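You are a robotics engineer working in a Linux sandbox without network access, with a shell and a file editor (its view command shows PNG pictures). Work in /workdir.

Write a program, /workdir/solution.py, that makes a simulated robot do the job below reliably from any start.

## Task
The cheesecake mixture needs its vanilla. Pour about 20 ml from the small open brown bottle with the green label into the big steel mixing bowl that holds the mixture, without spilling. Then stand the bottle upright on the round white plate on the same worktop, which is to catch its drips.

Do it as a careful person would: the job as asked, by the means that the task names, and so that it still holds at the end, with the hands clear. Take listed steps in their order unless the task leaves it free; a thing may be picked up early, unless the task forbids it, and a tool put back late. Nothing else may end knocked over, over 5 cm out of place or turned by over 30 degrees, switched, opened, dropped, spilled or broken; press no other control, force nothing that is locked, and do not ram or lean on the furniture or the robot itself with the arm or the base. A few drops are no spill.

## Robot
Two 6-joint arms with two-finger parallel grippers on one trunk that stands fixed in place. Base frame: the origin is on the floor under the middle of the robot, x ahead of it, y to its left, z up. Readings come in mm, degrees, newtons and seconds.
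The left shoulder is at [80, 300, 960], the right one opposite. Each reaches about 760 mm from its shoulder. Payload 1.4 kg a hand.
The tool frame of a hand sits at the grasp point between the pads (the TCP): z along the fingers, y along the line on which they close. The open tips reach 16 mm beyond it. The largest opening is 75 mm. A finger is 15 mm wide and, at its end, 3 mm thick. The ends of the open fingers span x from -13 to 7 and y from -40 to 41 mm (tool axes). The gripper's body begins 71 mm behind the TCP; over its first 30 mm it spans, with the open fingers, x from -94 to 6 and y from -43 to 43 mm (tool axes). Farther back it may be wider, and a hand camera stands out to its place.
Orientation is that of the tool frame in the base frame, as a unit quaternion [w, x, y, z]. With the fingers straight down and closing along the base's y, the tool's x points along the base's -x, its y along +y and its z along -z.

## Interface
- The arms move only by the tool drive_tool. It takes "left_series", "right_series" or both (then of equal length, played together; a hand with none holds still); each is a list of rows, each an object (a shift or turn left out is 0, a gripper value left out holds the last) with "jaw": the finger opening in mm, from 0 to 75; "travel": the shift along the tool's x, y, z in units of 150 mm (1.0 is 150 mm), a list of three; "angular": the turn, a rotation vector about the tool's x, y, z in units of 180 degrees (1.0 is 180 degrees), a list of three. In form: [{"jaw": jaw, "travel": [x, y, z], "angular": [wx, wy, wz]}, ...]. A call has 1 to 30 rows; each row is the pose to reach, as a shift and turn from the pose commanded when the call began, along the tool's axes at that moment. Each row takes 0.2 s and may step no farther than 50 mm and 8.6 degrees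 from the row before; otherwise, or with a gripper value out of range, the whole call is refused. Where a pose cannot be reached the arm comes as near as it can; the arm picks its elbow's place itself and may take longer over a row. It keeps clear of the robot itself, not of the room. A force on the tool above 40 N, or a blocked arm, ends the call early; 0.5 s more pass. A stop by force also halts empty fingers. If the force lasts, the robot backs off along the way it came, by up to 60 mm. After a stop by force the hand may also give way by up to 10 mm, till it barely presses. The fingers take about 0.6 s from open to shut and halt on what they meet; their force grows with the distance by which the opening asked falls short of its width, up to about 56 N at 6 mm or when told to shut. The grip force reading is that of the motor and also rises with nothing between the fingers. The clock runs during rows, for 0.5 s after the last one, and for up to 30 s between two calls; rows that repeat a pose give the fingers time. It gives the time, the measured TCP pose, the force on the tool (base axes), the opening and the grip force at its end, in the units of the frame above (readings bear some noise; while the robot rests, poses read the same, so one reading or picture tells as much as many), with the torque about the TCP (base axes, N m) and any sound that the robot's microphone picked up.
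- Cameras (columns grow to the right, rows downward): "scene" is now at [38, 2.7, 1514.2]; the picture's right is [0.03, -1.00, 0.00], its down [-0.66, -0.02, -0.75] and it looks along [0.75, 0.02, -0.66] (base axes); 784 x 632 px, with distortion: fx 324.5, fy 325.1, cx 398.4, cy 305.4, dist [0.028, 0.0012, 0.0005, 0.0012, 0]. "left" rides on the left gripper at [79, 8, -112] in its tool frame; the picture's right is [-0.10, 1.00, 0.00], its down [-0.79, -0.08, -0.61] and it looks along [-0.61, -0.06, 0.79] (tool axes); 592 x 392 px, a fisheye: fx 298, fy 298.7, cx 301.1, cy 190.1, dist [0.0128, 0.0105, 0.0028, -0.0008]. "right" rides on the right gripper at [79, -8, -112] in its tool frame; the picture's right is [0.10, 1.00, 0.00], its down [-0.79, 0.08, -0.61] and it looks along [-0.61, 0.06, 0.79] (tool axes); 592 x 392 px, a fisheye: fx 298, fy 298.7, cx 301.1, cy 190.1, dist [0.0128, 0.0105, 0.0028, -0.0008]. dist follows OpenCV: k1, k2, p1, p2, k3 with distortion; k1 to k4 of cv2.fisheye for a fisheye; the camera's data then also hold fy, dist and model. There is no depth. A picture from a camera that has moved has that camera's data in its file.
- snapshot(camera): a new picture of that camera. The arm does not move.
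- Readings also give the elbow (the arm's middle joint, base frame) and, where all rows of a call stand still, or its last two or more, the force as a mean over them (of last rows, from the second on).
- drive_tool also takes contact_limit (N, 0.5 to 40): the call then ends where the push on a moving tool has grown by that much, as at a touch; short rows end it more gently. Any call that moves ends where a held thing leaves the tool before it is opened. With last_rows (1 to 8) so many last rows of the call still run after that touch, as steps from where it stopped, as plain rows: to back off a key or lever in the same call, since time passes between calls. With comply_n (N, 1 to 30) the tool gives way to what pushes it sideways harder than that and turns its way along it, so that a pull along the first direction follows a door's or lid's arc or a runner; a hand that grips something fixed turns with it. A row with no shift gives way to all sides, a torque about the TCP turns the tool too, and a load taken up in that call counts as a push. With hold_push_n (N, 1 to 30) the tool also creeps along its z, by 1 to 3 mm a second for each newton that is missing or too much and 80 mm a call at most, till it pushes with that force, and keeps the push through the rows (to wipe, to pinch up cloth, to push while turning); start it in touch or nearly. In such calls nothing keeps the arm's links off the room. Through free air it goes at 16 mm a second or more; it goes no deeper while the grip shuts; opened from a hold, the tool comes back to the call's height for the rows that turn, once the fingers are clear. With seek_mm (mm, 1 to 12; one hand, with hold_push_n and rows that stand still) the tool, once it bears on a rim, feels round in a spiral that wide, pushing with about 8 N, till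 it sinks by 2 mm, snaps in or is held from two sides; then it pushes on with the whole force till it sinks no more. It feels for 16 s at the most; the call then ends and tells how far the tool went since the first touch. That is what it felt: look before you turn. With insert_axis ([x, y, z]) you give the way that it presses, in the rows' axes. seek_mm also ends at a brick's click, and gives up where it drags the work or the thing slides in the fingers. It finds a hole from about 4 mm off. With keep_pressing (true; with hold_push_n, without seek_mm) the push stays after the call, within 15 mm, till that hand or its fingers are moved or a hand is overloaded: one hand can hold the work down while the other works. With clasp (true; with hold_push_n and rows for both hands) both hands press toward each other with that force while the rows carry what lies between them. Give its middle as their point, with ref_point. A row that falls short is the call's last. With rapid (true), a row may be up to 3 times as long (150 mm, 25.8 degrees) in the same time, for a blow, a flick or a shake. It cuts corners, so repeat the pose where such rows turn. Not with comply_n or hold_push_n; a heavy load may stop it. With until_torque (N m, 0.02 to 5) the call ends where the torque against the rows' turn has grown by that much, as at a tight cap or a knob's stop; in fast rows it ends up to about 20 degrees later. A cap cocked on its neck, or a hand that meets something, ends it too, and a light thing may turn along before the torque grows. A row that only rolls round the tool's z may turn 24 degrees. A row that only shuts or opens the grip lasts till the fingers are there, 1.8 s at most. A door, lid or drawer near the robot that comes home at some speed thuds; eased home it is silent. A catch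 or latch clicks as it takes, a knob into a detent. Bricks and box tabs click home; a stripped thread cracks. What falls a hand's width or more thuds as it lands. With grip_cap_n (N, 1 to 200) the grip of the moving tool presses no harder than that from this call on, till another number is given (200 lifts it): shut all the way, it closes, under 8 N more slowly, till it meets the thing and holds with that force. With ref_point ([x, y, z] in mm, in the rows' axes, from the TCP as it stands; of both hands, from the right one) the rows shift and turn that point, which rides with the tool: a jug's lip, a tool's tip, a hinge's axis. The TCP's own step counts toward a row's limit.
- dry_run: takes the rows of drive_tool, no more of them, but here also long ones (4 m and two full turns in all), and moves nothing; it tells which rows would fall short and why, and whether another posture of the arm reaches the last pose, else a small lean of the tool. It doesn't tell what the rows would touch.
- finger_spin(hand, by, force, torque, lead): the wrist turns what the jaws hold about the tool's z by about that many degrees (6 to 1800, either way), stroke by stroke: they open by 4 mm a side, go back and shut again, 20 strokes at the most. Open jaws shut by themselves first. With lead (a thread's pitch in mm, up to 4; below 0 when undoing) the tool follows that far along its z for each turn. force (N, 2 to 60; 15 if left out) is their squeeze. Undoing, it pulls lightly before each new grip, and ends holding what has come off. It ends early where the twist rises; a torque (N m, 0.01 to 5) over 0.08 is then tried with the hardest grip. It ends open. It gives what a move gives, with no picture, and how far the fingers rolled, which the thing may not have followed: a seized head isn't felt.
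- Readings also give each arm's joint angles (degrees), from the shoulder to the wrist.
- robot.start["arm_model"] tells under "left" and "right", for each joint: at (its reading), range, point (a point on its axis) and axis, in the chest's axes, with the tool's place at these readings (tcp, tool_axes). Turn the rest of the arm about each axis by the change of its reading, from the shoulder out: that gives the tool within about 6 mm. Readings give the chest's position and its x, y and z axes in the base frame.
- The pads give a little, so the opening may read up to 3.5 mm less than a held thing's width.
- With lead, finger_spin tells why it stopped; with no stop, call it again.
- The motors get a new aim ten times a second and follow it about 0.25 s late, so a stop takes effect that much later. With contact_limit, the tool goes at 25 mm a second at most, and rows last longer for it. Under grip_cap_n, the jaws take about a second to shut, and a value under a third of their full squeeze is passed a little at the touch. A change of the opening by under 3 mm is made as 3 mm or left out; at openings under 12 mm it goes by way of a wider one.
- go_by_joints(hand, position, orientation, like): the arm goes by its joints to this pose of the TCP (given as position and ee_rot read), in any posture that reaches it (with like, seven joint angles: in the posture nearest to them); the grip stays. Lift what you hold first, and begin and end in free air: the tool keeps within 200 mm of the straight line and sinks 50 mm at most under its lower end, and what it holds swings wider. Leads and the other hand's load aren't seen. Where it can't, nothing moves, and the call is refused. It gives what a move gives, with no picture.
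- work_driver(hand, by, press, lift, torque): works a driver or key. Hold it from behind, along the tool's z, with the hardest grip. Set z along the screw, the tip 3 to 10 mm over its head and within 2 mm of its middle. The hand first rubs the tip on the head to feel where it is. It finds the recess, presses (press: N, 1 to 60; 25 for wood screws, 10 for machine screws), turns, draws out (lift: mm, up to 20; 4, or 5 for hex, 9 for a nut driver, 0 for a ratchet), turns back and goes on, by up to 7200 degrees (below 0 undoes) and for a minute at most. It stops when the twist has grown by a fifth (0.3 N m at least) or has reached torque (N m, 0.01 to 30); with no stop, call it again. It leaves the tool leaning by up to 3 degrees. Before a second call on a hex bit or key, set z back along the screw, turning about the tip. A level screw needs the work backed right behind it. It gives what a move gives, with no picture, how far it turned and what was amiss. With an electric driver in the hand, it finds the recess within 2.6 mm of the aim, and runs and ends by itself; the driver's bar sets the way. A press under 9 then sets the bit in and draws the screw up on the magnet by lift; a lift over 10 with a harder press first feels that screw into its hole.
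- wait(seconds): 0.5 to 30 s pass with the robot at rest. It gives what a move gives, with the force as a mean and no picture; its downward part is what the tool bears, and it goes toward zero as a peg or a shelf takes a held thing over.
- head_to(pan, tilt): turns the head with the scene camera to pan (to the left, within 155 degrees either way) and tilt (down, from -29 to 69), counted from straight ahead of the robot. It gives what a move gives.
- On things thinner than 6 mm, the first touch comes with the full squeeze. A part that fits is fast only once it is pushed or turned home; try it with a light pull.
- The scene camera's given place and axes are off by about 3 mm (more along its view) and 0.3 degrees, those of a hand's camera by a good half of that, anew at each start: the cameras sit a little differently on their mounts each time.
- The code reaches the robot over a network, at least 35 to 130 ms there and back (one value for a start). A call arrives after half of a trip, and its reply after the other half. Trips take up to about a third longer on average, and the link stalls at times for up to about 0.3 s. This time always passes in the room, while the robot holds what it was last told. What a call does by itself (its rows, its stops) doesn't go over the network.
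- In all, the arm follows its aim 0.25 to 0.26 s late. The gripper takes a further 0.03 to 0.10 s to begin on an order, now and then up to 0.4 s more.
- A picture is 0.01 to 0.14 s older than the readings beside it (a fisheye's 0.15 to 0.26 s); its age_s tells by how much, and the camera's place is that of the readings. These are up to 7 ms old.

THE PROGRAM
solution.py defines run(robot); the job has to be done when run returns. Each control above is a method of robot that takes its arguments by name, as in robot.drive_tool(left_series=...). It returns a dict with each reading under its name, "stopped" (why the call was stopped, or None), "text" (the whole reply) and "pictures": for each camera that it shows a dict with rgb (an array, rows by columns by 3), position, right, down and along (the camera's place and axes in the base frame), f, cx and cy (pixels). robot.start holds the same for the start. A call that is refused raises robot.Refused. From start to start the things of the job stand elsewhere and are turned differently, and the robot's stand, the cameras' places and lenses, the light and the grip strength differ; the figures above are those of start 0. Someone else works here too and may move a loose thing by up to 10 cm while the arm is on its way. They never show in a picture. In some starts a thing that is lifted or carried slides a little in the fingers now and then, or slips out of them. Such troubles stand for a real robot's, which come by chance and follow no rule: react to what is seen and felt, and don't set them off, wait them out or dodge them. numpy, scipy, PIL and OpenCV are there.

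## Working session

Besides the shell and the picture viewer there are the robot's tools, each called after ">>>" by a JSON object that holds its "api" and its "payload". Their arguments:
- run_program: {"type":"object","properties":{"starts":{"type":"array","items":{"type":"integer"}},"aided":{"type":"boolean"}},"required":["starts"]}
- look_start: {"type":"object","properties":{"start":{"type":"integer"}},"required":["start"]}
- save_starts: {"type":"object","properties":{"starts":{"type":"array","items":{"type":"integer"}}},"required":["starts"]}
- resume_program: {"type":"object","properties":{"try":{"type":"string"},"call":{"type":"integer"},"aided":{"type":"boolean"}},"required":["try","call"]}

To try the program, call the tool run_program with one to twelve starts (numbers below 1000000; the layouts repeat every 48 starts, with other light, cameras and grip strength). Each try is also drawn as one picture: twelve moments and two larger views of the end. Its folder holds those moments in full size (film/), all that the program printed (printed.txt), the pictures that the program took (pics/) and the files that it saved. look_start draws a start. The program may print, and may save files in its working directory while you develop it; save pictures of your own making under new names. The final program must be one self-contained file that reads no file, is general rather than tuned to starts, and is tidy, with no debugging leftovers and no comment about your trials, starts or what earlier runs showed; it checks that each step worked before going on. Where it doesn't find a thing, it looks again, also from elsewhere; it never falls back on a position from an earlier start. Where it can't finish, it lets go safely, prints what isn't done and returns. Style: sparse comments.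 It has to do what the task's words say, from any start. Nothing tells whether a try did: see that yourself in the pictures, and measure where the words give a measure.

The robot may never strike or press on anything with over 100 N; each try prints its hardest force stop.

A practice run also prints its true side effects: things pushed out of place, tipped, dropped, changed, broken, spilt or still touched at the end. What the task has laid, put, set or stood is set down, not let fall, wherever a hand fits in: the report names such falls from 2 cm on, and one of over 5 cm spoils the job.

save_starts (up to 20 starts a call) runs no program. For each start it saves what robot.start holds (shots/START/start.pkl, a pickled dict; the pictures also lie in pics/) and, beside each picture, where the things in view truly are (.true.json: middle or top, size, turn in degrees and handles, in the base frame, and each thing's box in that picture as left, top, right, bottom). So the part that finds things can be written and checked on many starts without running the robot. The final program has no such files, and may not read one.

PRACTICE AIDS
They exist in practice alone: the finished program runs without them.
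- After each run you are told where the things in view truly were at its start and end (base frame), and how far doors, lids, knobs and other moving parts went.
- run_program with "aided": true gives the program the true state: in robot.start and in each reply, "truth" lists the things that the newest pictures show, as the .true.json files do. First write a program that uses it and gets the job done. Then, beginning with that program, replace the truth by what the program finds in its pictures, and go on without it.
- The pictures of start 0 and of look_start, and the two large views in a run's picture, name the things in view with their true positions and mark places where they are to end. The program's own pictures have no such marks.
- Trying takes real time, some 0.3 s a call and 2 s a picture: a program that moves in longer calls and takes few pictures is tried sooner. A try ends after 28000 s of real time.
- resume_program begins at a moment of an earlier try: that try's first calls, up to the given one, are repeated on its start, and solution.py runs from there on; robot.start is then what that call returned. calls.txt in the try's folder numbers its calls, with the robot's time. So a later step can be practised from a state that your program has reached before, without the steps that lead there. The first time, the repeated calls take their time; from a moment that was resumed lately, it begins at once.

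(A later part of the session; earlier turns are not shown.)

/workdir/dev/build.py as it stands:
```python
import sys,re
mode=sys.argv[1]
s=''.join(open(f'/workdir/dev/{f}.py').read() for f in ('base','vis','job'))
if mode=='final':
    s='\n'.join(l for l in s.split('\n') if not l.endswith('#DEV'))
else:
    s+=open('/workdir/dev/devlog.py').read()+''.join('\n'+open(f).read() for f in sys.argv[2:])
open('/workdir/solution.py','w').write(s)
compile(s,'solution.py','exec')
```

```bash
cd /workdir; cat dev/job.py
```

```text
def ml_per_degree(onset):
    """What further tilt yields once it runs; a low level, which runs later, gives less."""
    return 5.0 - 0.08 * (onset - 82)


class Job:
    def __init__(self, robot):
        self.robot = robot
        # The pouring grip is flat and shallow, so that the lower finger stays out of the stream.
        self.left = Hand(robot, 'left', pitch=26, height=52, short=7)
        self.right = Hand(robot, 'right', pitch=26, height=58, short=3)
        self.bowl, self.plate, self.free_spot, self.released = None, None, None, None
        self.due, self.trail, self.doubts = DOSE_ML, [], []

    @property
    def poured(self):
        return self.due < 4

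    def picture(self, camera):
        reply = self.robot.snapshot(camera=camera)  #DEV
        self.truth = {t['name']: t for t in reply.get('truth', [])}  #DEV
        return reply['pictures'][camera]  #DEV
        return self.robot.snapshot(camera=camera)['pictures'][camera]

    def view(self, camera):
        return View(self.picture(camera))

    def doubt(self, what, times):
        """Start the step anew, unless that has been done so many times for the same reason."""
        self.doubts.append(what)
        if self.doubts.count(what) <= times:
            raise Retry(what)

    def locate(self, finder, least, view):
        """The best sighting and its score, with further looks from other head poses while it is poor."""
        best = finder(view)
        for pan, tilt in HEAD_POSES:
            if best[1] < least:
                self.robot.head_to(pan=pan, tilt=tilt)
                best = max(best, finder(self.view('scene')), key=lambda sighting: sighting[1])
        log('locate', finder.__name__, None if best[0] is None else best[0].round(), round(best[1], 2))  #DEV
        return best

    def survey(self):
        view = self.view('scene')
        self.bowl, bowl_score = self.locate(find_bowl, BOWL_SEEN, view)
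        self.plate, plate_score = self.locate(find_plate, PLATE_SEEN, view)
        if bowl_score < BOWL_SEEN or plate_score < PLATE_SEEN:
            raise Failed(f'the {"bowl" if bowl_score < BOWL_SEEN else "plate"} was not found')
        spot, score = self.locate(lambda v: find_standing_bottle(v, self.plate, self.released), BOTTLE_SEEN, view)
        if score < BOTTLE_SEEN and not self.seen_from_near(spot):
            raise Failed('the bottle is not seen standing')
        return spot

    def seen_from_near(self, spot):
        hand = self.choose_hand(spot)
        ahead = self.approach_direction(hand, spot)
        R = grip_frame(UP, -ahead, 48)
        hand.go(hand.within_reach(spot + 160 * UP - 135 * ahead, R), R)
        score = spot_bottle(self.view(hand.name), spot, UP)[2]
        log('near look', round(score, 2))  #DEV
        hand.go(*hand.rest)
        return score > LIKELY

    def approach_direction(self, hand, spot):
        straight = bearing(spot - hand.arm.shoulder)
        to_bowl = flat(self.bowl - spot)
        if np.linalg.norm(to_bowl) < BOWL_R + 110:
            straight += np.clip(bearing(to_bowl) - straight, -25, 25)
        return heading(straight)

    def serves(self, hand, spot, above, bend=30):
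        """Whether the hand reaches a bottle so far over a spot, with the hold it has or else with a new one."""
        if hand.held:
            return hand.reaches(*self.standing_pose(hand, spot, above), bend)
        ahead = self.approach_direction(hand, spot)
        p = spot + (hand.height + above) * UP - hand.short * ahead
        return hand.reaches(p, grip_frame(UP, -ahead, hand.pitch), bend)

    def take(self, hand, spot):
        ahead, base, axis = self.approach_direction(hand, spot), spot, UP
        stages = [(135, 105, 48), (100, 40, 30), (60, 10, hand.pitch), (hand.short, 0, hand.pitch)]
        stage = 0
        for _ in range(14):
            back, above, pitch = stages[stage]
            R = grip_frame(axis, -ahead, pitch)
            p = base + (hand.height + above) * axis - back * ahead
            if stage == 0:
                p = hand.within_reach(p, R)
            hand.go(p, R, mm=30 if stage < 2 else 14)
            seen, seen_axis, score = spot_bottle(self.view(hand.name), base, axis)
            show(hand, f'take {stage} seen {(seen - base).round(1)} {np.degrees(seen_axis[:2]).round(1)} {score:.2f}')  #DEV
            if score < LIKELY or apart(seen, spot) > 45:
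                raise Retry('the bottle is no longer where it stood')
            base, axis = seen, seen_axis
            miss = grip_frame(axis, -ahead, 0).T @ (base + hand.height * axis - hand.short * ahead - hand.p)
            slant = angle_between(hand.R[:, 2], -axis) - (90 - hand.pitch)
            if stage < 3:
                stage += 1
            elif np.all(np.abs(miss) < [4, 5, 3]) and abs(slant) < 2:
                break
        else:
            raise Retry('the fingers could not be lined up with the bottle')
        log('miss', miss.round(1), round(slant, 1))  #DEV
        hand.set_jaw(0)
        show(hand, f'shut {hand.last[hand.name + "_finger_force"]}')  #DEV
        if not 42 < hand.gap < 54:
            raise Retry('the fingers missed the bottle')
        hand.held, hand.width = (hand.R.T @ (base - hand.p), hand.R.T @ axis), hand.gap
        self.check_hold(hand)
        base, hand.vertical = hand.bottle()
        hand.offset = np.clip(base - spot, [-12, -12, -20], [12, 12, 45])
        hand.roll_error = turn_between(hand.held[1], hand.R.T @ UP)
        log('offset', hand.offset.round(), 'vertical', np.degrees(hand.vertical[:2]).round(1))  #DEV

    def check_hold(self, hand):
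        """Measure how the bottle sits in the fingers, also where it has slid down; False if it is not seen."""
        view, (base, axis), best = self.view(hand.name), hand.bottle(), (None, None, 0.0)
        for slide in (0, 25, 50):
            if best[2] < SURE:
                best = max(best, fit_bottle(view, base - slide * axis, axis, 21, 0.08), key=lambda fit: fit[2])
        base, axis, score = best
        if score > LIKELY:
            hand.held = hand.R.T @ (base - hand.p), hand.R.T @ axis
        log('hold', round(score, 2), 'h', (-hand.held[0] @ hand.held[1]).round(1), 'pitch', np.degrees(np.arcsin(-hand.held[1][2])).round(1), 'lip', (hand.held[0] + BOTTLE_H * hand.held[1]).round(1), 'read', (hand.bottle()[0] + 62 * hand.bottle()[1]).round(), tr(self))  #DEV
        return score > LIKELY

    def check_grip(self, hand, mm=11, deg=8):
        if not self.check_hold(hand):
            self.doubt('the bottle is not seen in the fingers', 2)
        base, axis = hand.held
        if -base @ axis > hand.height + mm or np.degrees(np.arcsin(-axis[2])) > hand.pitch + deg:
            self.doubt('the bottle has slid too far in the fingers', 8)

    def lift(self, hand):
        p, R = hand.p, hand.R
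        hand.shift(45 * UP + 6 * unit(flat(R[:, 2])), mm=12)
        hand.go(hand.within_reach(p + CARRY * UP, R, 25), R, 2, 5, mm=12)
        show(hand, 'lift')  #DEV
        self.check_grip(hand)

    def let_go(self, hand):
        hand.held, self.released = None, hand.p
        if hand.jaw < 75:
            hand.set_jaw(75)
        back = -unit(flat(hand.R[:, 2]))
        hand.shift(45 * back + 14 * UP, mm=15)
        show(hand, 'backed')  #DEV
        if apart(hand.p, hand.arm.shoulder) > 380 and hand.p[2] < WORKTOP + 150:
            R = grip_frame(UP, back, 48)
            hand.go(hand.within_reach(hand.p + 85 * back + 95 * UP, R), R)
        hand.go(*hand.rest)

    def pour_pose(self, tilt, raised, back=0.0):
        """The left hand's pose with the lip over the bowl or so far short of it, the wrist raised by an angle."""
        hand, toward, t, e = self.left, heading(POUR_BEARING), np.radians(tilt), np.radians(raised)
        axis, top = UP * np.cos(t) + toward * np.sin(t), UP * np.sin(t) - toward * np.cos(t)
        base, held_axis = hand.held
        R = grip_frame(axis, heading(POUR_BEARING + 90) * np.cos(e) + top * np.sin(e), hand.pitch)
        R = turn_between(R @ hand.roll_error @ held_axis, axis) @ R
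        lip = self.bowl + LIP_OFFSET + flat(hand.offset) - back * toward
        p = lip - R @ (base + BOTTLE_H * held_axis)
        return np.r_[p[:2], POUR_Z + 1.4 * hand.offset[2]], R

    def rolled(self, p, R, by):
        """The pose after a turn of the last joint alone that tilts the bottle by so many degrees."""
        pivot = p + R @ self.left.arm.wrist
        Q = turn(R[:, 2] * np.radians(by) / (R[:, 2] @ heading(POUR_BEARING + 90)))
        return pivot + Q @ (p - pivot), Q @ R

    def wrist_raise(self):
        """As high over the mixer as the arm's reach allows."""
        for raised in (22, 18, 14, 10, 5):
            if self.left.reaches(*self.rolled(*self.pour_pose(82, raised), 11), 55):
                return raised
        return 0

    def tilt(self):
        return angle_between(self.left.R @ self.left.roll_error @ self.left.held[1], UP)

    def bowl_shift(self):
        """How far the bowl lies from its place under the lip, as the left hand's camera sees both."""
        view = self.view('left')
        level = turn_between(find_vertical(view, self.left.vertical)[0], UP)
        view.axes = view.axes @ level.T
        span = np.arange(-130, 131, 6.0)
        centre, score = find_bowl(view, self.bowl + lattice(span, span, np.arange(-5, 50, 8.0)))
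        base, axis = self.left.bottle()
        lip = view.eye + level @ (base + BOTTLE_H * axis - view.eye)
        log('bowl again', (lip - centre - LIP_OFFSET).round(), round(score, 2))  #DEV
        shift = flat(centre + LIP_OFFSET - lip)
        if score > BOWL_SEEN * (0.7 if np.linalg.norm(shift) < 40 else 1):
            return shift
        self.doubt('the bowl is not seen under the bottle', 1)
        return np.zeros(3)

    def carry_to_bowl(self):
        """The open bottle rises upright over its free spot and is tilted only above the rim."""
        hand = self.left
        p, R = self.standing_pose(hand, self.free_spot, RIM_Z + 30 - WORKTOP)
        hand.go(hand.within_reach(p, R), R, mm=20, deg=4)
        show(hand, 'high')  #DEV
        self.check_grip(hand)
        self.trail = [(hand.within_reach(p, R), R)]
        p, R = self.pour_pose(55, self.wrist_raise() / 2, 70)
        hand.go(hand.within_reach(p, R), R, mm=22, deg=5)
        show(hand, 'way')  #DEV
        self.check_grip(hand, 18, 12)
        self.trail.append((hand.within_reach(p, R), R))
        for _ in range(3):
            hand.go(*self.rolled(*self.pour_pose(82, self.wrist_raise()), -14), 3, 6, mm=15, deg=3)
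            show(hand, f'over {self.wrist_raise()} tilt {self.tilt():.1f}')  #DEV
            hand.ease()
            show(hand, f'eased tilt {self.tilt():.1f}')  #DEV
            self.check_grip(hand, 18, 12)
            shift = self.bowl_shift()
            if np.linalg.norm(shift) < 25:
                return
            self.bowl = self.bowl + shift
        raise Retry('the lip could not be brought over the bowl')

    def tip(self, by, pace=2):
        """Only the wrist turns, as a jerk of the arm would slop the liquid and shake the camera."""
        hand, n = self.left, int(np.ceil(abs(by) / pace))
        poses = [self.rolled(hand.aim_p, hand.aim_R, part) for part in np.linspace(0, by, n + 1)[1:]]
        try:
            reached = hand.play(poses)
        except Stopped:
            reached = hand.command(*poses[-1], mm=6, deg=1)
        if not reached:
            raise Failed('the bottle cannot be tilted far enough')
        log(f'tip {by:.2f} -> {self.tilt():.2f} read {angle_between(hand.bottle()[1], UP):.2f} t {hand.time}', tr2(hand), hand.q)  #DEV

    def gauge(self):
        """While nothing runs yet: the true vertical and the error of the read tilt."""
        ups, errors = [], []
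        for tilt in (73.5, 75, 76.5, 78):
            self.tip(max(0.5, tilt - self.tilt() - np.median(errors or [0])))
            self.left.read(self.robot.wait(seconds=1))
            view = self.view('left')
            _, axis, score = fit_bottle(view, *self.left.bottle(), 12, 0.08)
            up, support = find_vertical(view, self.left.vertical)
            log('  tilt error', round(angle_between(axis, up) - self.tilt(), 2), round(score, 2), round(support), np.degrees(up[:2]).round(1))  #DEV
            if score > LIKELY and support > 400:
                ups.append(up)
                errors.append(angle_between(axis, up) - self.tilt())
        return np.median(ups or [self.left.vertical], 0), np.median(errors or [0])

    def drops_fall(self, up):
        base, axis = self.left.bottle()
        pictures = [self.picture('left') for _ in range(12)]
        inside, outside = streaks(pictures, base + BOTTLE_H * axis, up, heading(POUR_BEARING))
        log('  flow', np.sort(inside / (1.4 + 1.15 * outside))[-2].round(2), 'of', 1, inside.round(1), np.median(outside).round(1))  #DEV
        signs = inside / (1.4 + 1.15 * outside)
        return signs.max() > 1.8 or np.count_nonzero(signs > 1) >= 2

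    def pour(self):
        """Tilt in small steps until drops are seen; the dose is then a matter of the further tilt."""
        up, error = self.gauge()
        tilts, wet = [self.tilt()], [False]
        while sum(wet[-5:]) < 2:
            if self.tilt() + error > 93:
                raise Failed('nothing was seen to run from the bottle')
            self.tip(0.8 if self.tilt() + error < 80 else 0.4)
            wet.append(self.drops_fall(up))
            tilts.append(self.tilt())
        onset = tilts[wet.index(True, -5)] + DRIP_ANGLE
        rate = ml_per_degree(onset + error)
        goal = onset + self.due / rate
        log('ONSET', round(onset - DRIP_ANGLE, 2), 'error', round(error, 2))  #DEV
        for _ in range(12):
            self.due = (goal - self.tilt()) * rate
            if self.due < 1:
                break
            self.tip(min(0.9, goal - self.tilt()))
        self.left.read(self.robot.wait(seconds=6))
        log('END', round(self.tilt(), 2), 'goal', round(goal, 2), self.left.time)  #DEV

    def carry_back(self):
        if self.left.held and self.tilt() > 70:
            self.tip(66 - self.tilt(), 5)
            self.robot.wait(seconds=2)
        while self.trail:
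            self.left.go(*self.trail.pop(), mm=22, deg=5)
            show(self.left, 'back')  #DEV

    def plate_spot(self, hand):
        """A place in the plate's flat middle; a stretched arm flexes, so it is the right hand's last resort."""
        inward = unit(flat(hand.arm.shoulder - self.plate))
        options = [(55, 0), (55, 10), (55, 20), (42, 10), (42, 20), (30, 20), (26, 26)]
        for bend, off_centre in options[:3] if hand is self.left else options:
            spot = self.plate + off_centre * inward
            if self.serves(hand, spot, CARRY, bend):
                return spot
        return None

    def clear_spot(self, near):
        """A place for both hands that keeps clear of the bowl and the plate."""
        ways = [unit(flat(thing - near)) for thing in (self.plate, self.bowl)]
        for spot in (near + d * way for d in range(0, 200, 15) for way in ways):
            if apart(spot, self.plate) > PLATE_R + 50 and apart(spot, self.bowl) > BOWL_R + 80 \
                    and self.serves(self.left, spot, CARRY) and self.serves(self.right, spot, CARRY):
                return spot
        return near

    def safe_spot(self, hand):
        """Back to the free spot; a bottle that hangs by its neck goes down where it is, clear of the plate's rim."""
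        here = hand.foot()
        if hand.width > 42 or here[2] > WORKTOP + CARRY + 25:
            return self.clear_spot(self.free_spot)
        if apart(here, self.plate) > PLATE_R + 35:
            return np.r_[here[:2], WORKTOP]
        on_plate = self.plate_spot(hand)
        return on_plate if self.poured and on_plate is not None else self.free_spot

    def standing_pose(self, hand, spot, above):
        """The pose that holds the bottle upright so far over a spot."""
        ahead = self.approach_direction(hand, spot)
        upright = unit(hand.vertical + 0.02 * ahead)
        R = grip_frame(upright, -ahead, hand.pitch)
        R = turn_between(R @ hand.held[1], upright) @ R
        return spot + hand.offset + above * UP - R @ hand.held[0], R

    def hover(self, hand, spot):
        """Come down to carrying height first, then travel low and slowly."""
        self.check_hold(hand)
        if hand.foot()[2] > WORKTOP + CARRY + 25:
            hand.go(*self.standing_pose(hand, self.free_spot, CARRY), mm=20, deg=4)
        legs = int(np.ceil((apart(spot, hand.foot()) - 10) / 80))
        for via in np.linspace(flat(hand.foot()), flat(spot), 1 + legs)[1:]:
            p, R = self.standing_pose(hand, via + WORKTOP * UP, CARRY)
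            hand.go(hand.within_reach(p, R, 25), R, mm=14, deg=4)
            show(hand, f'via {tr2(hand)}')  #DEV
            self.check_hold(hand)

    def check_plate(self):
        seen, score = find_plate(self.view('scene'))
        log('plate again', (seen - self.plate).round(), round(score, 2))  #DEV
        if score > PLATE_SEEN and apart(seen, self.plate) > 8:
            self.plate = seen
        return score > PLATE_SEEN

    def hover_over_plate(self, hand):
        """The spot on the plate under the bottle, or None if this hand does not reach the plate."""
        for _ in range(4):
            spot = self.plate_spot(hand)
            if spot is None:
                return None
            self.hover(hand, spot)
            if not self.check_plate():
                self.doubt('the plate is not seen under the bottle', 1)
            if apart(hand.foot(), self.plate) < 35 and apart(hand.foot(), spot) < 12:
                return spot
        raise Retry('the bottle could not be brought over the plate')

    def lower(self, hand, spot):
        """Go down until the support bears the bottle."""
        hand.go(*self.standing_pose(hand, spot, min(22, hand.foot()[2] - spot[2])), mm=12, deg=3)
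        heights = [hand.p[2]] * 2
        for _ in range(24):
            hand.shift(-5 * UP)
            heights.append(hand.p[2])
            borne = hand.p[2] - hand.aim_p[2]
            log(f'down {hand.foot()[2] - spot[2]:.1f} borne {borne:.1f}', tr2(hand))  #DEV
            stalled = len(heights) > 3 and heights[-3] - heights[-1] < 4 and hand.foot()[2] < spot[2] + 12
            if borne > 25 or (borne > 1 and stalled):
                hand.held = None
                return
        raise Failed('the bottle met no support')

    def choose_hand(self, spot):
        order = [self.left, self.right]
        if self.poured and self.plate_spot(self.right) is not None:
            order.reverse()
        elif self.poured and self.plate_spot(self.left) is None:
            raise Failed('the plate is out of reach')
        for hand, above in zip(order, (15, 0)):
            if self.serves(hand, spot, above):
                return hand
        raise Failed('the bottle is out of reach')

    def move_bottle(self, hand, spot):
        """One grip: pour if that is due, then on to the plate or to where the other hand can take over."""
        if spot[2] == WORKTOP or self.free_spot is None:
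            self.free_spot = self.clear_spot(flat(spot) + WORKTOP * UP)
        self.take(hand, spot)
        self.lift(hand)
        if not self.poured and hand is self.left:
            self.hover(hand, self.free_spot)
            self.carry_to_bowl()
            self.pour()
            self.carry_back()
            after_pour(self)  #DEV
            self.check_plate()
        goal = self.hover_over_plate(hand) if self.poured else None
        if goal is None:
            goal = self.clear_spot(self.free_spot)
            self.hover(hand, goal)
        self.lower(hand, goal)

    def make_safe(self, hand):
        """Leave the bowl, stand a bottle that is still held, and take the hand away."""
        for _ in range(4):
            with suppress(Failed):
                self.carry_back()
                if hand.held:
                    self.check_hold(hand)
                if hand.held and hand.foot()[2] > WORKTOP + 7:
                    spot = self.safe_spot(hand)
                    log('safe spot', spot.round())  #DEV
                    self.hover(hand, spot)
                    self.lower(hand, spot)
                break
        self.let_go(hand)

    def run(self):
        for hand in (self.left, self.right):
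            hand.go(*hand.rest)
        for _ in range(20):
            spot = self.survey()
            if self.poured and apart(spot, self.plate) < 45:
                return
            hand = self.choose_hand(spot)
            try:
                self.move_bottle(hand, spot)
            except Retry as trouble:
                print(f'{trouble}; trying again')
                show(hand, f'LOST {trouble} {tr2(hand)}')  #DEV
            except Stop: return  #DEV
            except (Failed, self.robot.Refused):
                self.make_safe(hand)
                raise
            self.make_safe(hand)
        raise Failed('the bottle kept getting away')


def run(robot):
    job = Job(robot)
    try:
        job.run()
    except (Failed, robot.Refused) as trouble:
        log('FAILED', trouble)  #DEV
        undone = 'the bottle is not standing on the plate' + ('' if job.poured else ' and the vanilla is not poured')
        print(f'Not done: {undone}, because {trouble}.')
    else:
        print('The vanilla is poured and the bottle stands on the plate.')
```

```bash
cd /workdir; ls runs/046_start175 runs/046_start175/film runs/046_start175/pics; cat dev/x_rest.py dev/x_fill.py; for s in 145 149 152 154 155 157 160 166 167; do echo $s $(grep -n wait runs/046_start$s/calls.txt | tail -1) total $(wc -l < runs/046_start$s/calls.txt); done
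```

```text
runs/046_start175:
calls.txt
film
film.png
pics
printed.txt
solution.py

runs/046_start175/film:
00_0s.png
01_3s.png
02_10s.png
03_15s.png
04_22s.png
05_28s.png
06_31s.png
07_32s.png
08_34s.png
09_36s.png
10_42s.png
11_42s.png

runs/046_start175/pics:
000_left.json
000_left.png
000_right.json
000_right.png
000_scene.json
000_scene.png
003_scene.json
003_scene.png
005_left.json
005_left.png
007_left.json
007_left.png
010_left.json
010_left.png
012_left.json
012_left.png
014_left.json
014_left.png
017_left.json
017_left.png
020_left.json
020_left.png
021_left.json
021_left.png
023_left.json
023_left.png
030_scene.json
030_scene.png
032_scene.json
032_scene.png
034_scene.json
034_scene.png
036_scene.json
036_scene.png
038_scene.json
038_scene.png
040_left.json
040_left.png
def run(robot):
    job = Job(robot)
    hand = job.left
    hand.jaw, hand.width = 0.0, hand.gap
    axis = hand.R.T @ UP
    hand.held = (-52 * axis + np.array([0, 0, 7.]), axis)
    job.picture('scene')
    job.bowl = np.array(job.truth['steel mixing bowl']['centre'], float) + [0, 20, 0]
    try:
        dump(job)
    except Stop:
        pass
def fill(job):
    job.bowl = job.bowl + [0, 20, 0]
    dump(job)
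Job.carry_to_bowl = fill
145 193:193 77.1 s wait total 253
149 284:284 98.5 s wait total 358
152 357:357 143.9 s wait total 410
154 320:320 129.6 s wait total 378
155 255:255 98.6 s wait total 339
157 167:167 73.7 s wait total 226
160 311:311 142.5 s wait total 400
166 265:265 94.5 s wait total 320
167 219:219 99.2 s wait total 330
```

View /workdir/runs/046_start175/film.png

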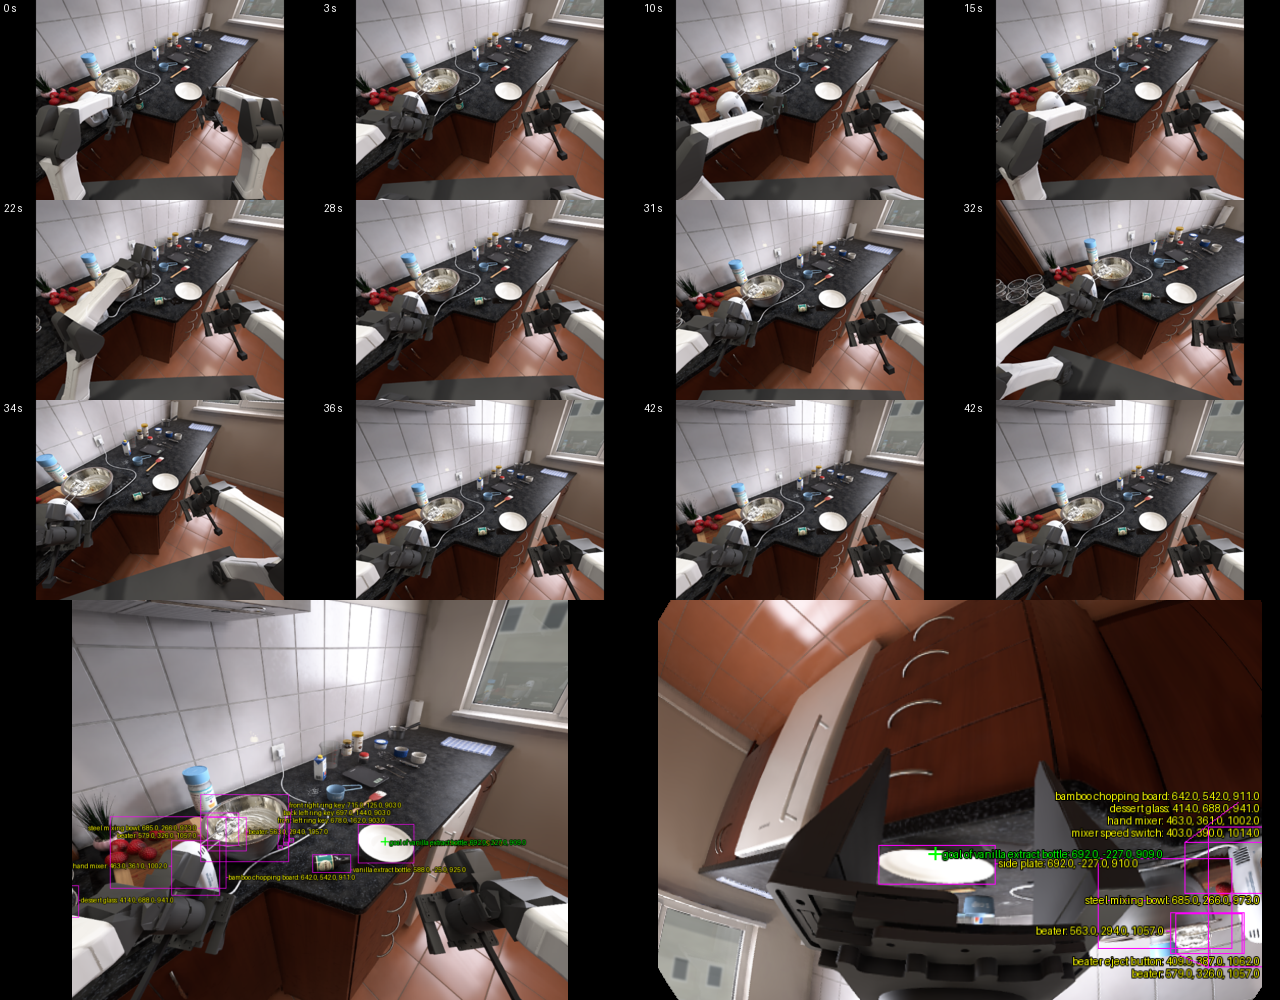

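```bash
cd /workdir; python3 dev/grid.py /tmp/g.png 2 1.0 none runs/046_start175/pics/017_left.png runs/046_start175/pics/020_left.png runs/046_start175/pics/021_left.png runs/046_start175/pics/023_left.png 2>&1 | tail -3; cat dev/grid.py; cat dev/base.py
```

```text
    x0,y0,x1,y1=map(int,crop.split(',')); im=im[y0:y1,x0:x1]
    ^^^^^^^^^^^
ValueError: invalid literal for int() with base 10: 'none'
import sys, cv2, numpy as np, glob
# grid.py out cols scale rot files...
out=sys.argv[1]; cols=int(sys.argv[2]); sc=float(sys.argv[3]); crop=sys.argv[4]
ims=[]
for f in sys.argv[5:]:
    im=cv2.imread(f)
    if crop!='-':
        x0,y0,x1,y1=map(int,crop.split(',')); im=im[y0:y1,x0:x1]
    im=cv2.resize(im,None,fx=sc,fy=sc,interpolation=cv2.INTER_CUBIC if sc>1 else cv2.INTER_AREA)
    cv2.putText(im,f.split('/')[-1][:-4],(3,14),0,0.5,(0,255,255),1)
    ims.append(im)
h=max(i.shape[0] for i in ims); w=max(i.shape[1] for i in ims)
ims=[np.pad(i,((0,h-i.shape[0]),(0,w-i.shape[1]),(0,0))) for i in ims]
while len(ims)%cols: ims.append(ims[0]*0)
cv2.imwrite(out,np.vstack([np.hstack(ims[i:i+cols]) for i in range(0,len(ims),cols)]))
"""Pour a dose of vanilla into the mixing bowl, then stand the bottle on the plate (mm and degrees throughout)."""
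from contextlib import suppress

import cv2
import numpy as np
from scipy.spatial.transform import Rotation as Rot

UP = np.array([0.0, 0.0, 1.0])

# Shapes of the things; STRIPES are the heights of the label's two pale borders.
WORKTOP = 900.0
BOTTLE_R, BOTTLE_H, NECK_H, STRIPES, STRIPE_W = 24.3, 124.0, 102.0, (10.6, 62.2), 4.4
BOWL_R, RIM_W, RIM_Z = 142.0, 12.0, WORKTOP + 141.0
PLATE_R, PLATE_RIM_Z, PLATE_WELL_Z = 99.0, WORKTOP + 19.0, WORKTOP + 9.0

# Least scores of a sighting, by a hand camera and by the scene camera.
SURE, LIKELY = 0.95, 0.78
BOTTLE_SEEN, PLATE_SEEN, BOWL_SEEN = 0.6, 0.38, 0.35
HEAD_POSES = [(0, 42), (15, 48), (-15, 48), (0, 32)]

# The lip is held over the half of the bowl that the beaters leave free.
POUR_BEARING, LIP_OFFSET, POUR_Z = 110.0, np.array([-35.0, -62.0, 0.0]), RIM_Z + 105.0
DOSE_ML, CARRY = 20.0, 42.0

# The first drops slop over a little before the level reaches the lip.
DRIP_ANGLE = 0.25


class Failed(Exception):
    """The job cannot go on."""


class Retry(Failed):
    """Something is not as expected: make the bottle safe, look again and take it anew."""


class Stopped(Retry):
    """A move was cut short."""


def unit(v):
    return np.asarray(v, float) / np.linalg.norm(v, axis=-1, keepdims=True)


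def flat(v):
    return np.array([v[0], v[1], 0.0])


def apart(a, b):
    return np.linalg.norm(flat(a - b))


def heading(deg):
    return np.array([np.cos(np.radians(deg)), np.sin(np.radians(deg)), 0.0])


def bearing(v):
    return np.degrees(np.arctan2(v[1], v[0]))


def turn(vector):
    return Rot.from_rotvec(vector).as_matrix()


def turn_of(R):
    return Rot.from_matrix(R).as_rotvec()


def turn_between(a, b):
    normal = np.cross(unit(a), unit(b))
    return turn(normal / np.sinc(angle_between(a, b) / 180))


def angle_between(a, b):
    return np.degrees(np.arccos(np.clip(unit(a) @ unit(b), -1, 1)))


def grip_frame(axis, to_hand, pitch):
    """Tool axes for a side grip on something with this axis, the fingers pitched toward its foot."""
    to_hand = unit(to_hand - (to_hand @ axis) * axis)
    c, s = np.cos(np.radians(pitch)), np.sin(np.radians(pitch))
    x, z = s * to_hand - c * axis, -c * to_hand - s * axis
    return np.array([x, np.cross(z, x), z]).T


class Arm:
    JOINTS = [0, 1, 3, 4, 5, 6]

    def __init__(self, start, name):
        m, j = start['arm_model'][name], self.JOINTS
        chest, axes = np.array(start['chest position']), np.array(start['chest axes'])
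        self.at, self.range = np.array(m['at'])[j], np.array(m['range'])[j]
        self.points = np.array(m['point'])[j] @ axes + chest
        self.axes = unit(np.array(m['axis'])[j] @ axes)
        self.tcp = np.array(m['tcp']) @ axes + chest
        self.R = Rot.from_matrix((np.array(m['tool_axes']) @ axes).T).as_matrix()
        self.shoulder = np.r_[self.points[0, :2], self.points[1, 2]]
        self.wrist = self.R.T @ (self.points[-1] - self.tcp)

    def forward(self, q):
        R, t, points, axes = np.eye(3), np.zeros(3), [], []
        for p, a, angle in zip(self.points, self.axes, np.radians(q - self.at)):
            points.append(R @ p + t)
            axes.append(R @ a)
            step = cv2.Rodrigues(a * angle)[0]
            t, R = t + R @ (p - step @ p), R @ step
        return R @ self.tcp + t, R @ self.R, np.array(points), np.array(axes)

    def solve(self, p, R, q, bend):
        low, high = self.range[:, 0] + 3, self.range[:, 1] - 3
        low[2] = bend
        q = np.clip(q, low, high)
        for _ in range(30):
            at, frame, points, axes = self.forward(q)
            miss = np.r_[p - at, 200 * cv2.Rodrigues(R @ frame.T)[0].ravel()]
            if np.linalg.norm(miss) < 0.5:
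                return q
            J = np.vstack([np.cross(axes, at - points).T, 200 * axes.T])
            step = np.degrees(np.linalg.solve(J.T @ J + 25 * np.eye(6), J.T @ miss))
            q = np.clip(q + step * min(1, 20 / np.abs(step).max()), low, high)
        return None


class Hand:
    def __init__(self, robot, name, pitch, height, short):
        self.robot, self.name = robot, name
        self.pitch, self.height, self.short = pitch, height, short
        self.arm = Arm(robot.start, name)
        self.read(robot.start)
        self.aim_p, self.aim_R = self.p, self.R
        self.jaw = float(np.clip(round(self.gap), 0, 75))
        self.held, self.width, self.offset, self.stops = None, 0.0, np.zeros(3), 0
        self.vertical, self.roll_error = UP, np.eye(3)
        ahead = unit([1, -np.sign(self.arm.shoulder[1]) * 0.15, 0])
        self.rest = flat(self.arm.shoulder) + 245 * ahead + 990 * UP, grip_frame(UP, -ahead, 66)

    def read(self, reply):
        self.p = np.array(reply[self.name + '_position'], float)
        w, x, y, z = reply[self.name + '_ee_rot']
        self.R = Rot.from_quat([x, y, z, w]).as_matrix()
        self.q = np.array(reply[self.name + '_joint angles'])[Arm.JOINTS]
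        self.gap, self.time = reply[self.name + '_finger_gap'], reply['time']
        self.last = reply  #DEV

    def reaches(self, p, R, bend=30):
        return any(self.arm.solve(p, R, q, bend) is not None for q in (self.q, self.arm.at))

    def within_reach(self, p, R, bend=35):
        inward = unit(flat(self.arm.shoulder - p))
        for d in range(0, 300, 10):
            if self.reaches(p + d * inward, R, bend):
                return p + d * inward
        raise Failed(f'the {self.name} arm cannot reach a pose on its way')

    def series(self, poses):
        rows = [{'jaw': self.jaw,
                 'travel': (self.aim_R.T @ (p - self.aim_p) / 150).tolist(),
                 'angular': (turn_of(self.aim_R.T @ R) / np.pi).tolist()} for p, R in poses]
        return {self.name + '_series': rows}

    def play(self, poses, **options):
        lead, twist = self.aim_p - self.p, self.aim_R @ self.R.T
        reply = self.robot.drive_tool(**self.series(poses), **options)
        self.read(reply)
        odd = [l for l in reply['text'].split('\n') if not l.startswith(('left', 'right', 'time', 'chest', 'head')) or 'short' in l]  #DEV
        if odd: log('ODD', odd)  #DEV
        if reply['stopped']:
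            self.aim_p, self.aim_R = self.p, self.R
        elif 'out of reach' in reply['text']:
            self.aim_p, self.aim_R = self.p + lead, twist @ self.R
        else:
            self.aim_p, self.aim_R = poses[-1]
        if self.held and self.gap < self.width - 7:
            (base, axis), self.width = self.held, self.gap
            self.held = (base - (base @ axis + NECK_H) * axis, axis) if self.gap > 12 else None
            raise Retry('the bottle slid down to its neck' if self.held else 'the bottle slipped from the fingers')
        if reply['stopped']:
            self.stops += 1
            raise (Stopped if self.stops < 5 else Failed)(f'the {self.name} arm was stopped ({reply["stopped"]})')
        return 'out of reach' not in reply['text']

    def command(self, p, R, mm=30, deg=6):
        p0, R0 = self.aim_p, self.aim_R
        w = turn_of(R @ R0.T)
        n = int(np.ceil(max(1, np.linalg.norm(p - p0) / mm, np.degrees(np.linalg.norm(w)) / deg)))
        poses = [(p0 + (p - p0) * k / n, turn(w * k / n) @ R0) for k in range(1, n + 1)]
        return all(self.play(poses[i:i + 30]) for i in range(0, n, 30))

    def shift(self, by, **pace):
        return self.command(self.aim_p + by, self.aim_R, **pace)

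    def go(self, p, R, tries=1, near=4, **pace):
        """Bring the read pose to p, R; the command leads it by the sag and friction seen so far."""
        for attempt in range(tries):
            if attempt and np.linalg.norm(p - self.p) < near and np.linalg.norm(turn_of(R @ self.R.T)) < 0.025:
                break
            self.command(p + self.aim_p - self.p, self.aim_R @ self.R.T @ R, **pace)

    def ease(self):
        """Give up the part of the lead that only served to overcome the joints' friction."""
        self.command(self.p + 0.75 * (self.aim_p - self.p), turn(0.75 * turn_of(self.aim_R @ self.R.T)) @ self.R)

    def bottle(self):
        return self.p + self.R @ self.held[0], self.R @ self.held[1]

    def foot(self):
        """Where the held bottle's base is in the room, without the error that the readings had at the grasp."""
        return self.bottle()[0] - self.offset

    def set_jaw(self, jaw, rows=3):
        self.jaw = float(jaw)
        self.play([(self.aim_p, self.aim_R)] * rows)
```

```bash
cd /workdir; python3 dev/grid.py /tmp/g.png 2 1.0 - runs/046_start175/pics/017_left.png runs/046_start175/pics/020_left.png runs/046_start175/pics/021_left.png runs/046_start175/pics/023_left.png; python3 dev/build.py dev dev/x_rest.py
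```

```text
(no output)
```

View /tmp/g.png

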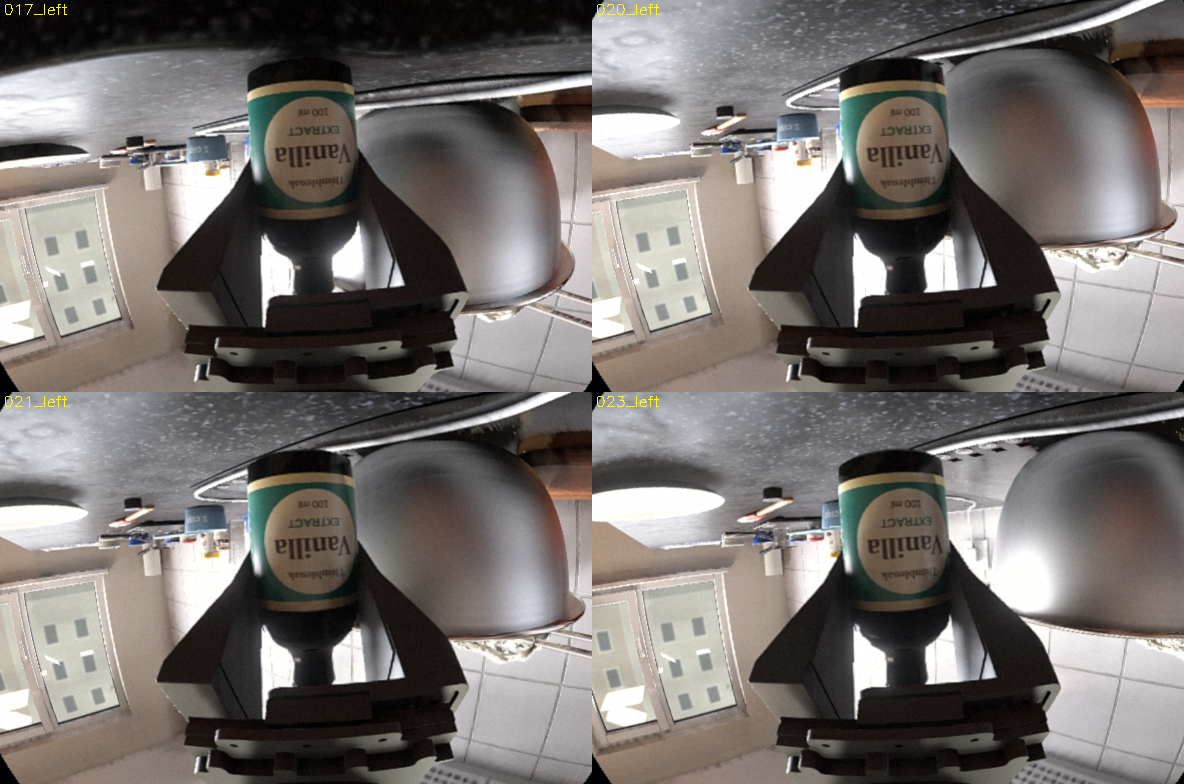

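>>> {"api": "resume_program", "payload": {"try": "046_start145", "call": 195, "aided": true}}

```text
start 145: the program ran to its end; ended at 112 s after 7 calls; force stops 0; side effects: vanilla bottle tipped; spilled 58 ml or g; vanilla bottle is still touched; something was spilt; picture: runs/047_start145/film.png
truly, at the start (base frame, mm): vanilla extract bottle middle [549.0, 106.0, 962.0], turned -88.0 degrees; steel mixing bowl middle [685.0, 266.0, 973.0], turned -45.0 degrees; side plate middle [697.0, -187.0, 910.0], turned 126.0 degrees; hand mixer middle [463.0, 361.0, 1002.0], turned -26.0 degrees; beater middle [563.0, 294.0, 1057.0], turned 64.0 degrees; beater middle [579.0, 326.0, 1057.0], turned 64.0 degrees; front left ring key middle [678.0, 162.0, 903.0], slid to -0.0 (shut 0.0, open 2.0); back left ring key middle [697.0, 144.0, 903.0], slid to -0.0 (shut 0.0, open 2.0); front right ring key middle [715.0, 125.0, 903.0], slid to -0.0 (shut 0.0, open 2.0); back right ring key middle [733.0, 107.0, 903.0], slid to -0.0 (shut 0.0, open 2.0); right pan cupboard door middle [427.0, 321.0, 509.0], turned to 0.0 degrees (shut 0.0, open 92.0); hob minus key middle [759.0, 81.0, 903.0], slid to -0.0 (shut 0.0, open 2.0); bamboo chopping board middle [642.0, 542.0, 911.0], turned -47.0 degrees; hob plus key middle [779.0, 61.0, 903.0], slid to -0.0 (shut 0.0, open 2.0); strawberry middle [617.0, 589.0, 941.0], turned -25.0 degrees; top baking drawer middle [799.0, -170.0, 756.0], slid to 0.0 (shut 0.0, open 380.0)
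truly, at the end (base frame, mm): vanilla extract bottle middle [632.0, -50.0, 1177.0], turned 129.0 degrees; steel mixing bowl middle [685.0, 266.0, 973.0], turned -45.0 degrees; side plate middle [697.0, -187.0, 910.0], turned 126.0 degrees; black bottle cap middle [820.0, -113.0, 908.0], turned -45.0 degrees; hob minus key middle [759.0, 81.0, 903.0], slid to -0.0 (shut 0.0, open 2.0); hob plus key middle [779.0, 61.0, 903.0], slid to -0.0 (shut 0.0, open 2.0); back right ring key middle [733.0, 107.0, 903.0], slid to -0.0 (shut 0.0, open 2.0); hob power key middle [805.0, 35.0, 903.0], slid to -0.0 (shut 0.0, open 2.0); front right ring key middle [715.0, 125.0, 903.0], slid to -0.0 (shut 0.0, open 2.0); back left ring key middle [697.0, 144.0, 903.0], slid to -0.0 (shut 0.0, open 2.0); front left ring key middle [678.0, 162.0, 903.0], slid to -0.0 (shut 0.0, open 2.0); beater middle [563.0, 294.0, 1057.0], turned 64.0 degrees; beater middle [579.0, 326.0, 1057.0], turned 64.0 degrees; mixer cord middle [881.0, 151.0, 909.0]
truly, parts that move: front left ring key slides from 0 (shut) to 2 (open) mm: -0 at the start, -0 to -0 on the way, -0 at the end; back left ring key slides from 0 (shut) to 2 (open) mm: -0 at the start, -0 to -0 on the way, -0 at the end; front right ring key slides from 0 (shut) to 2 (open) mm: -0 at the start, -0 to -0 on the way, -0 at the end; back right ring key slides from 0 (shut) to 2 (open) mm: -0 at the start, -0 to -0 on the way, -0 at the end; right pan cupboard door turns from 0 (shut) to 92 (open) degrees: 0 at the start, 0 to 0 on the way, 0 at the end; hob minus key slides from 0 (shut) to 2 (open) mm: -0 at the start, -0 to -0 on the way, -0 at the end; hob plus key slides from 0 (shut) to 2 (open) mm: -0 at the start, -0 to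 -0 on the way, -0 at the end; top baking drawer slides from 0 (shut) to 380 (open) mm: 0 at the start, 0 to 0 on the way, 0 at the end
```

>>> {"api": "resume_program", "payload": {"try": "046_start149", "call": 286, "aided": true}}

```text
start 149: the program ran to its end; ended at 135 s after 7 calls; force stops 0; side effects: vanilla bottle tipped; spilled 41 ml or g; vanilla bottle is still touched; something was spilt; picture: runs/048_start149/film.png
truly, at the start (base frame, mm): vanilla extract bottle middle [470.0, -83.0, 962.0], turned -130.0 degrees; steel mixing bowl middle [649.0, 231.0, 973.0], turned -45.0 degrees; side plate middle [626.0, -228.0, 910.0], turned -18.0 degrees; mixer speed switch middle [368.0, 355.0, 1014.0], slid to -0.0 (shut 0.0, open 21.0); hand mixer middle [428.0, 326.0, 1002.0], turned -26.0 degrees; beater middle [528.0, 258.0, 1057.0], turned 64.0 degrees; beater middle [543.0, 291.0, 1057.0], turned 64.0 degrees; front left ring key middle [643.0, 127.0, 903.0], slid to -0.0 (shut 0.0, open 2.0); back left ring key middle [661.0, 108.0, 903.0], slid to -0.0 (shut 0.0, open 2.0); right pan cupboard door middle [391.0, 286.0, 509.0], turned to 0.0 degrees (shut 0.0, open 92.0); top baking drawer middle [764.0, -205.0, 756.0], slid to 0.0 (shut 0.0, open 380.0); bamboo chopping board middle [607.0, 507.0, 911.0], turned -47.0 degrees; front right ring key middle [680.0, 90.0, 903.0], slid to -0.0 (shut 0.0, open 2.0); black bottle cap middle [785.0, -148.0, 908.0], turned -45.0 degrees; strawberry middle [582.0, 554.0, 941.0], turned -25.0 degrees; back right ring key middle [698.0, 71.0, 903.0], slid to -0.0 (shut 0.0, open 2.0)
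truly, at the end (base frame, mm): vanilla extract bottle middle [570.0, -69.0, 1190.0], turned 110.0 degrees; steel mixing bowl middle [649.0, 231.0, 973.0], turned -45.0 degrees; side plate middle [626.0, -228.0, 910.0], turned -18.0 degrees; back right ring key middle [698.0, 71.0, 903.0], slid to -0.0 (shut 0.0, open 2.0); hob minus key middle [724.0, 45.0, 903.0], slid to -0.0 (shut 0.0, open 2.0); beater middle [528.0, 258.0, 1057.0], turned 64.0 degrees; front right ring key middle [680.0, 90.0, 903.0], slid to -0.0 (shut 0.0, open 2.0); hob plus key middle [744.0, 25.0, 903.0], slid to -0.0 (shut 0.0, open 2.0); back left ring key middle [661.0, 108.0, 903.0], slid to -0.0 (shut 0.0, open 2.0); black bottle cap middle [785.0, -148.0, 908.0], turned -45.0 degrees; hob power key middle [770.0, -1.0, 903.0], slid to -0.0 (shut 0.0, open 2.0); front left ring key middle [643.0, 127.0, 903.0], slid to -0.0 (shut 0.0, open 2.0); beater middle [543.0, 291.0, 1057.0], turned 64.0 degrees
truly, parts that move: mixer speed switch slides from 0 (shut) to 21 (open) mm: -0 at the start, -0 to -0 on the way, -0 at the end; front left ring key slides from 0 (shut) to 2 (open) mm: -0 at the start, -0 to -0 on the way, -0 at the end; back left ring key slides from 0 (shut) to 2 (open) mm: -0 at the start, -0 to -0 on the way, -0 at the end; right pan cupboard door turns from 0 (shut) to 92 (open) degrees: 0 at the start, 0 to 0 on the way, 0 at the end; top baking drawer slides from 0 (shut) to 380 (open) mm: 0 at the start, 0 to 0 on the way, 0 at the end; front right ring key slides from 0 (shut) to 2 (open) mm: -0 at the start, -0 to -0 on the way, -0 at the end; back right ring key slides from 0 (shut) to 2 (open) mm: -0 at the start, -0 to -0 on the way, -0 at the end; hob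 minus key slides from 0 (shut) to 2 (open) mm: -0 at the start, -0 to -0 on the way, -0 at the end
```

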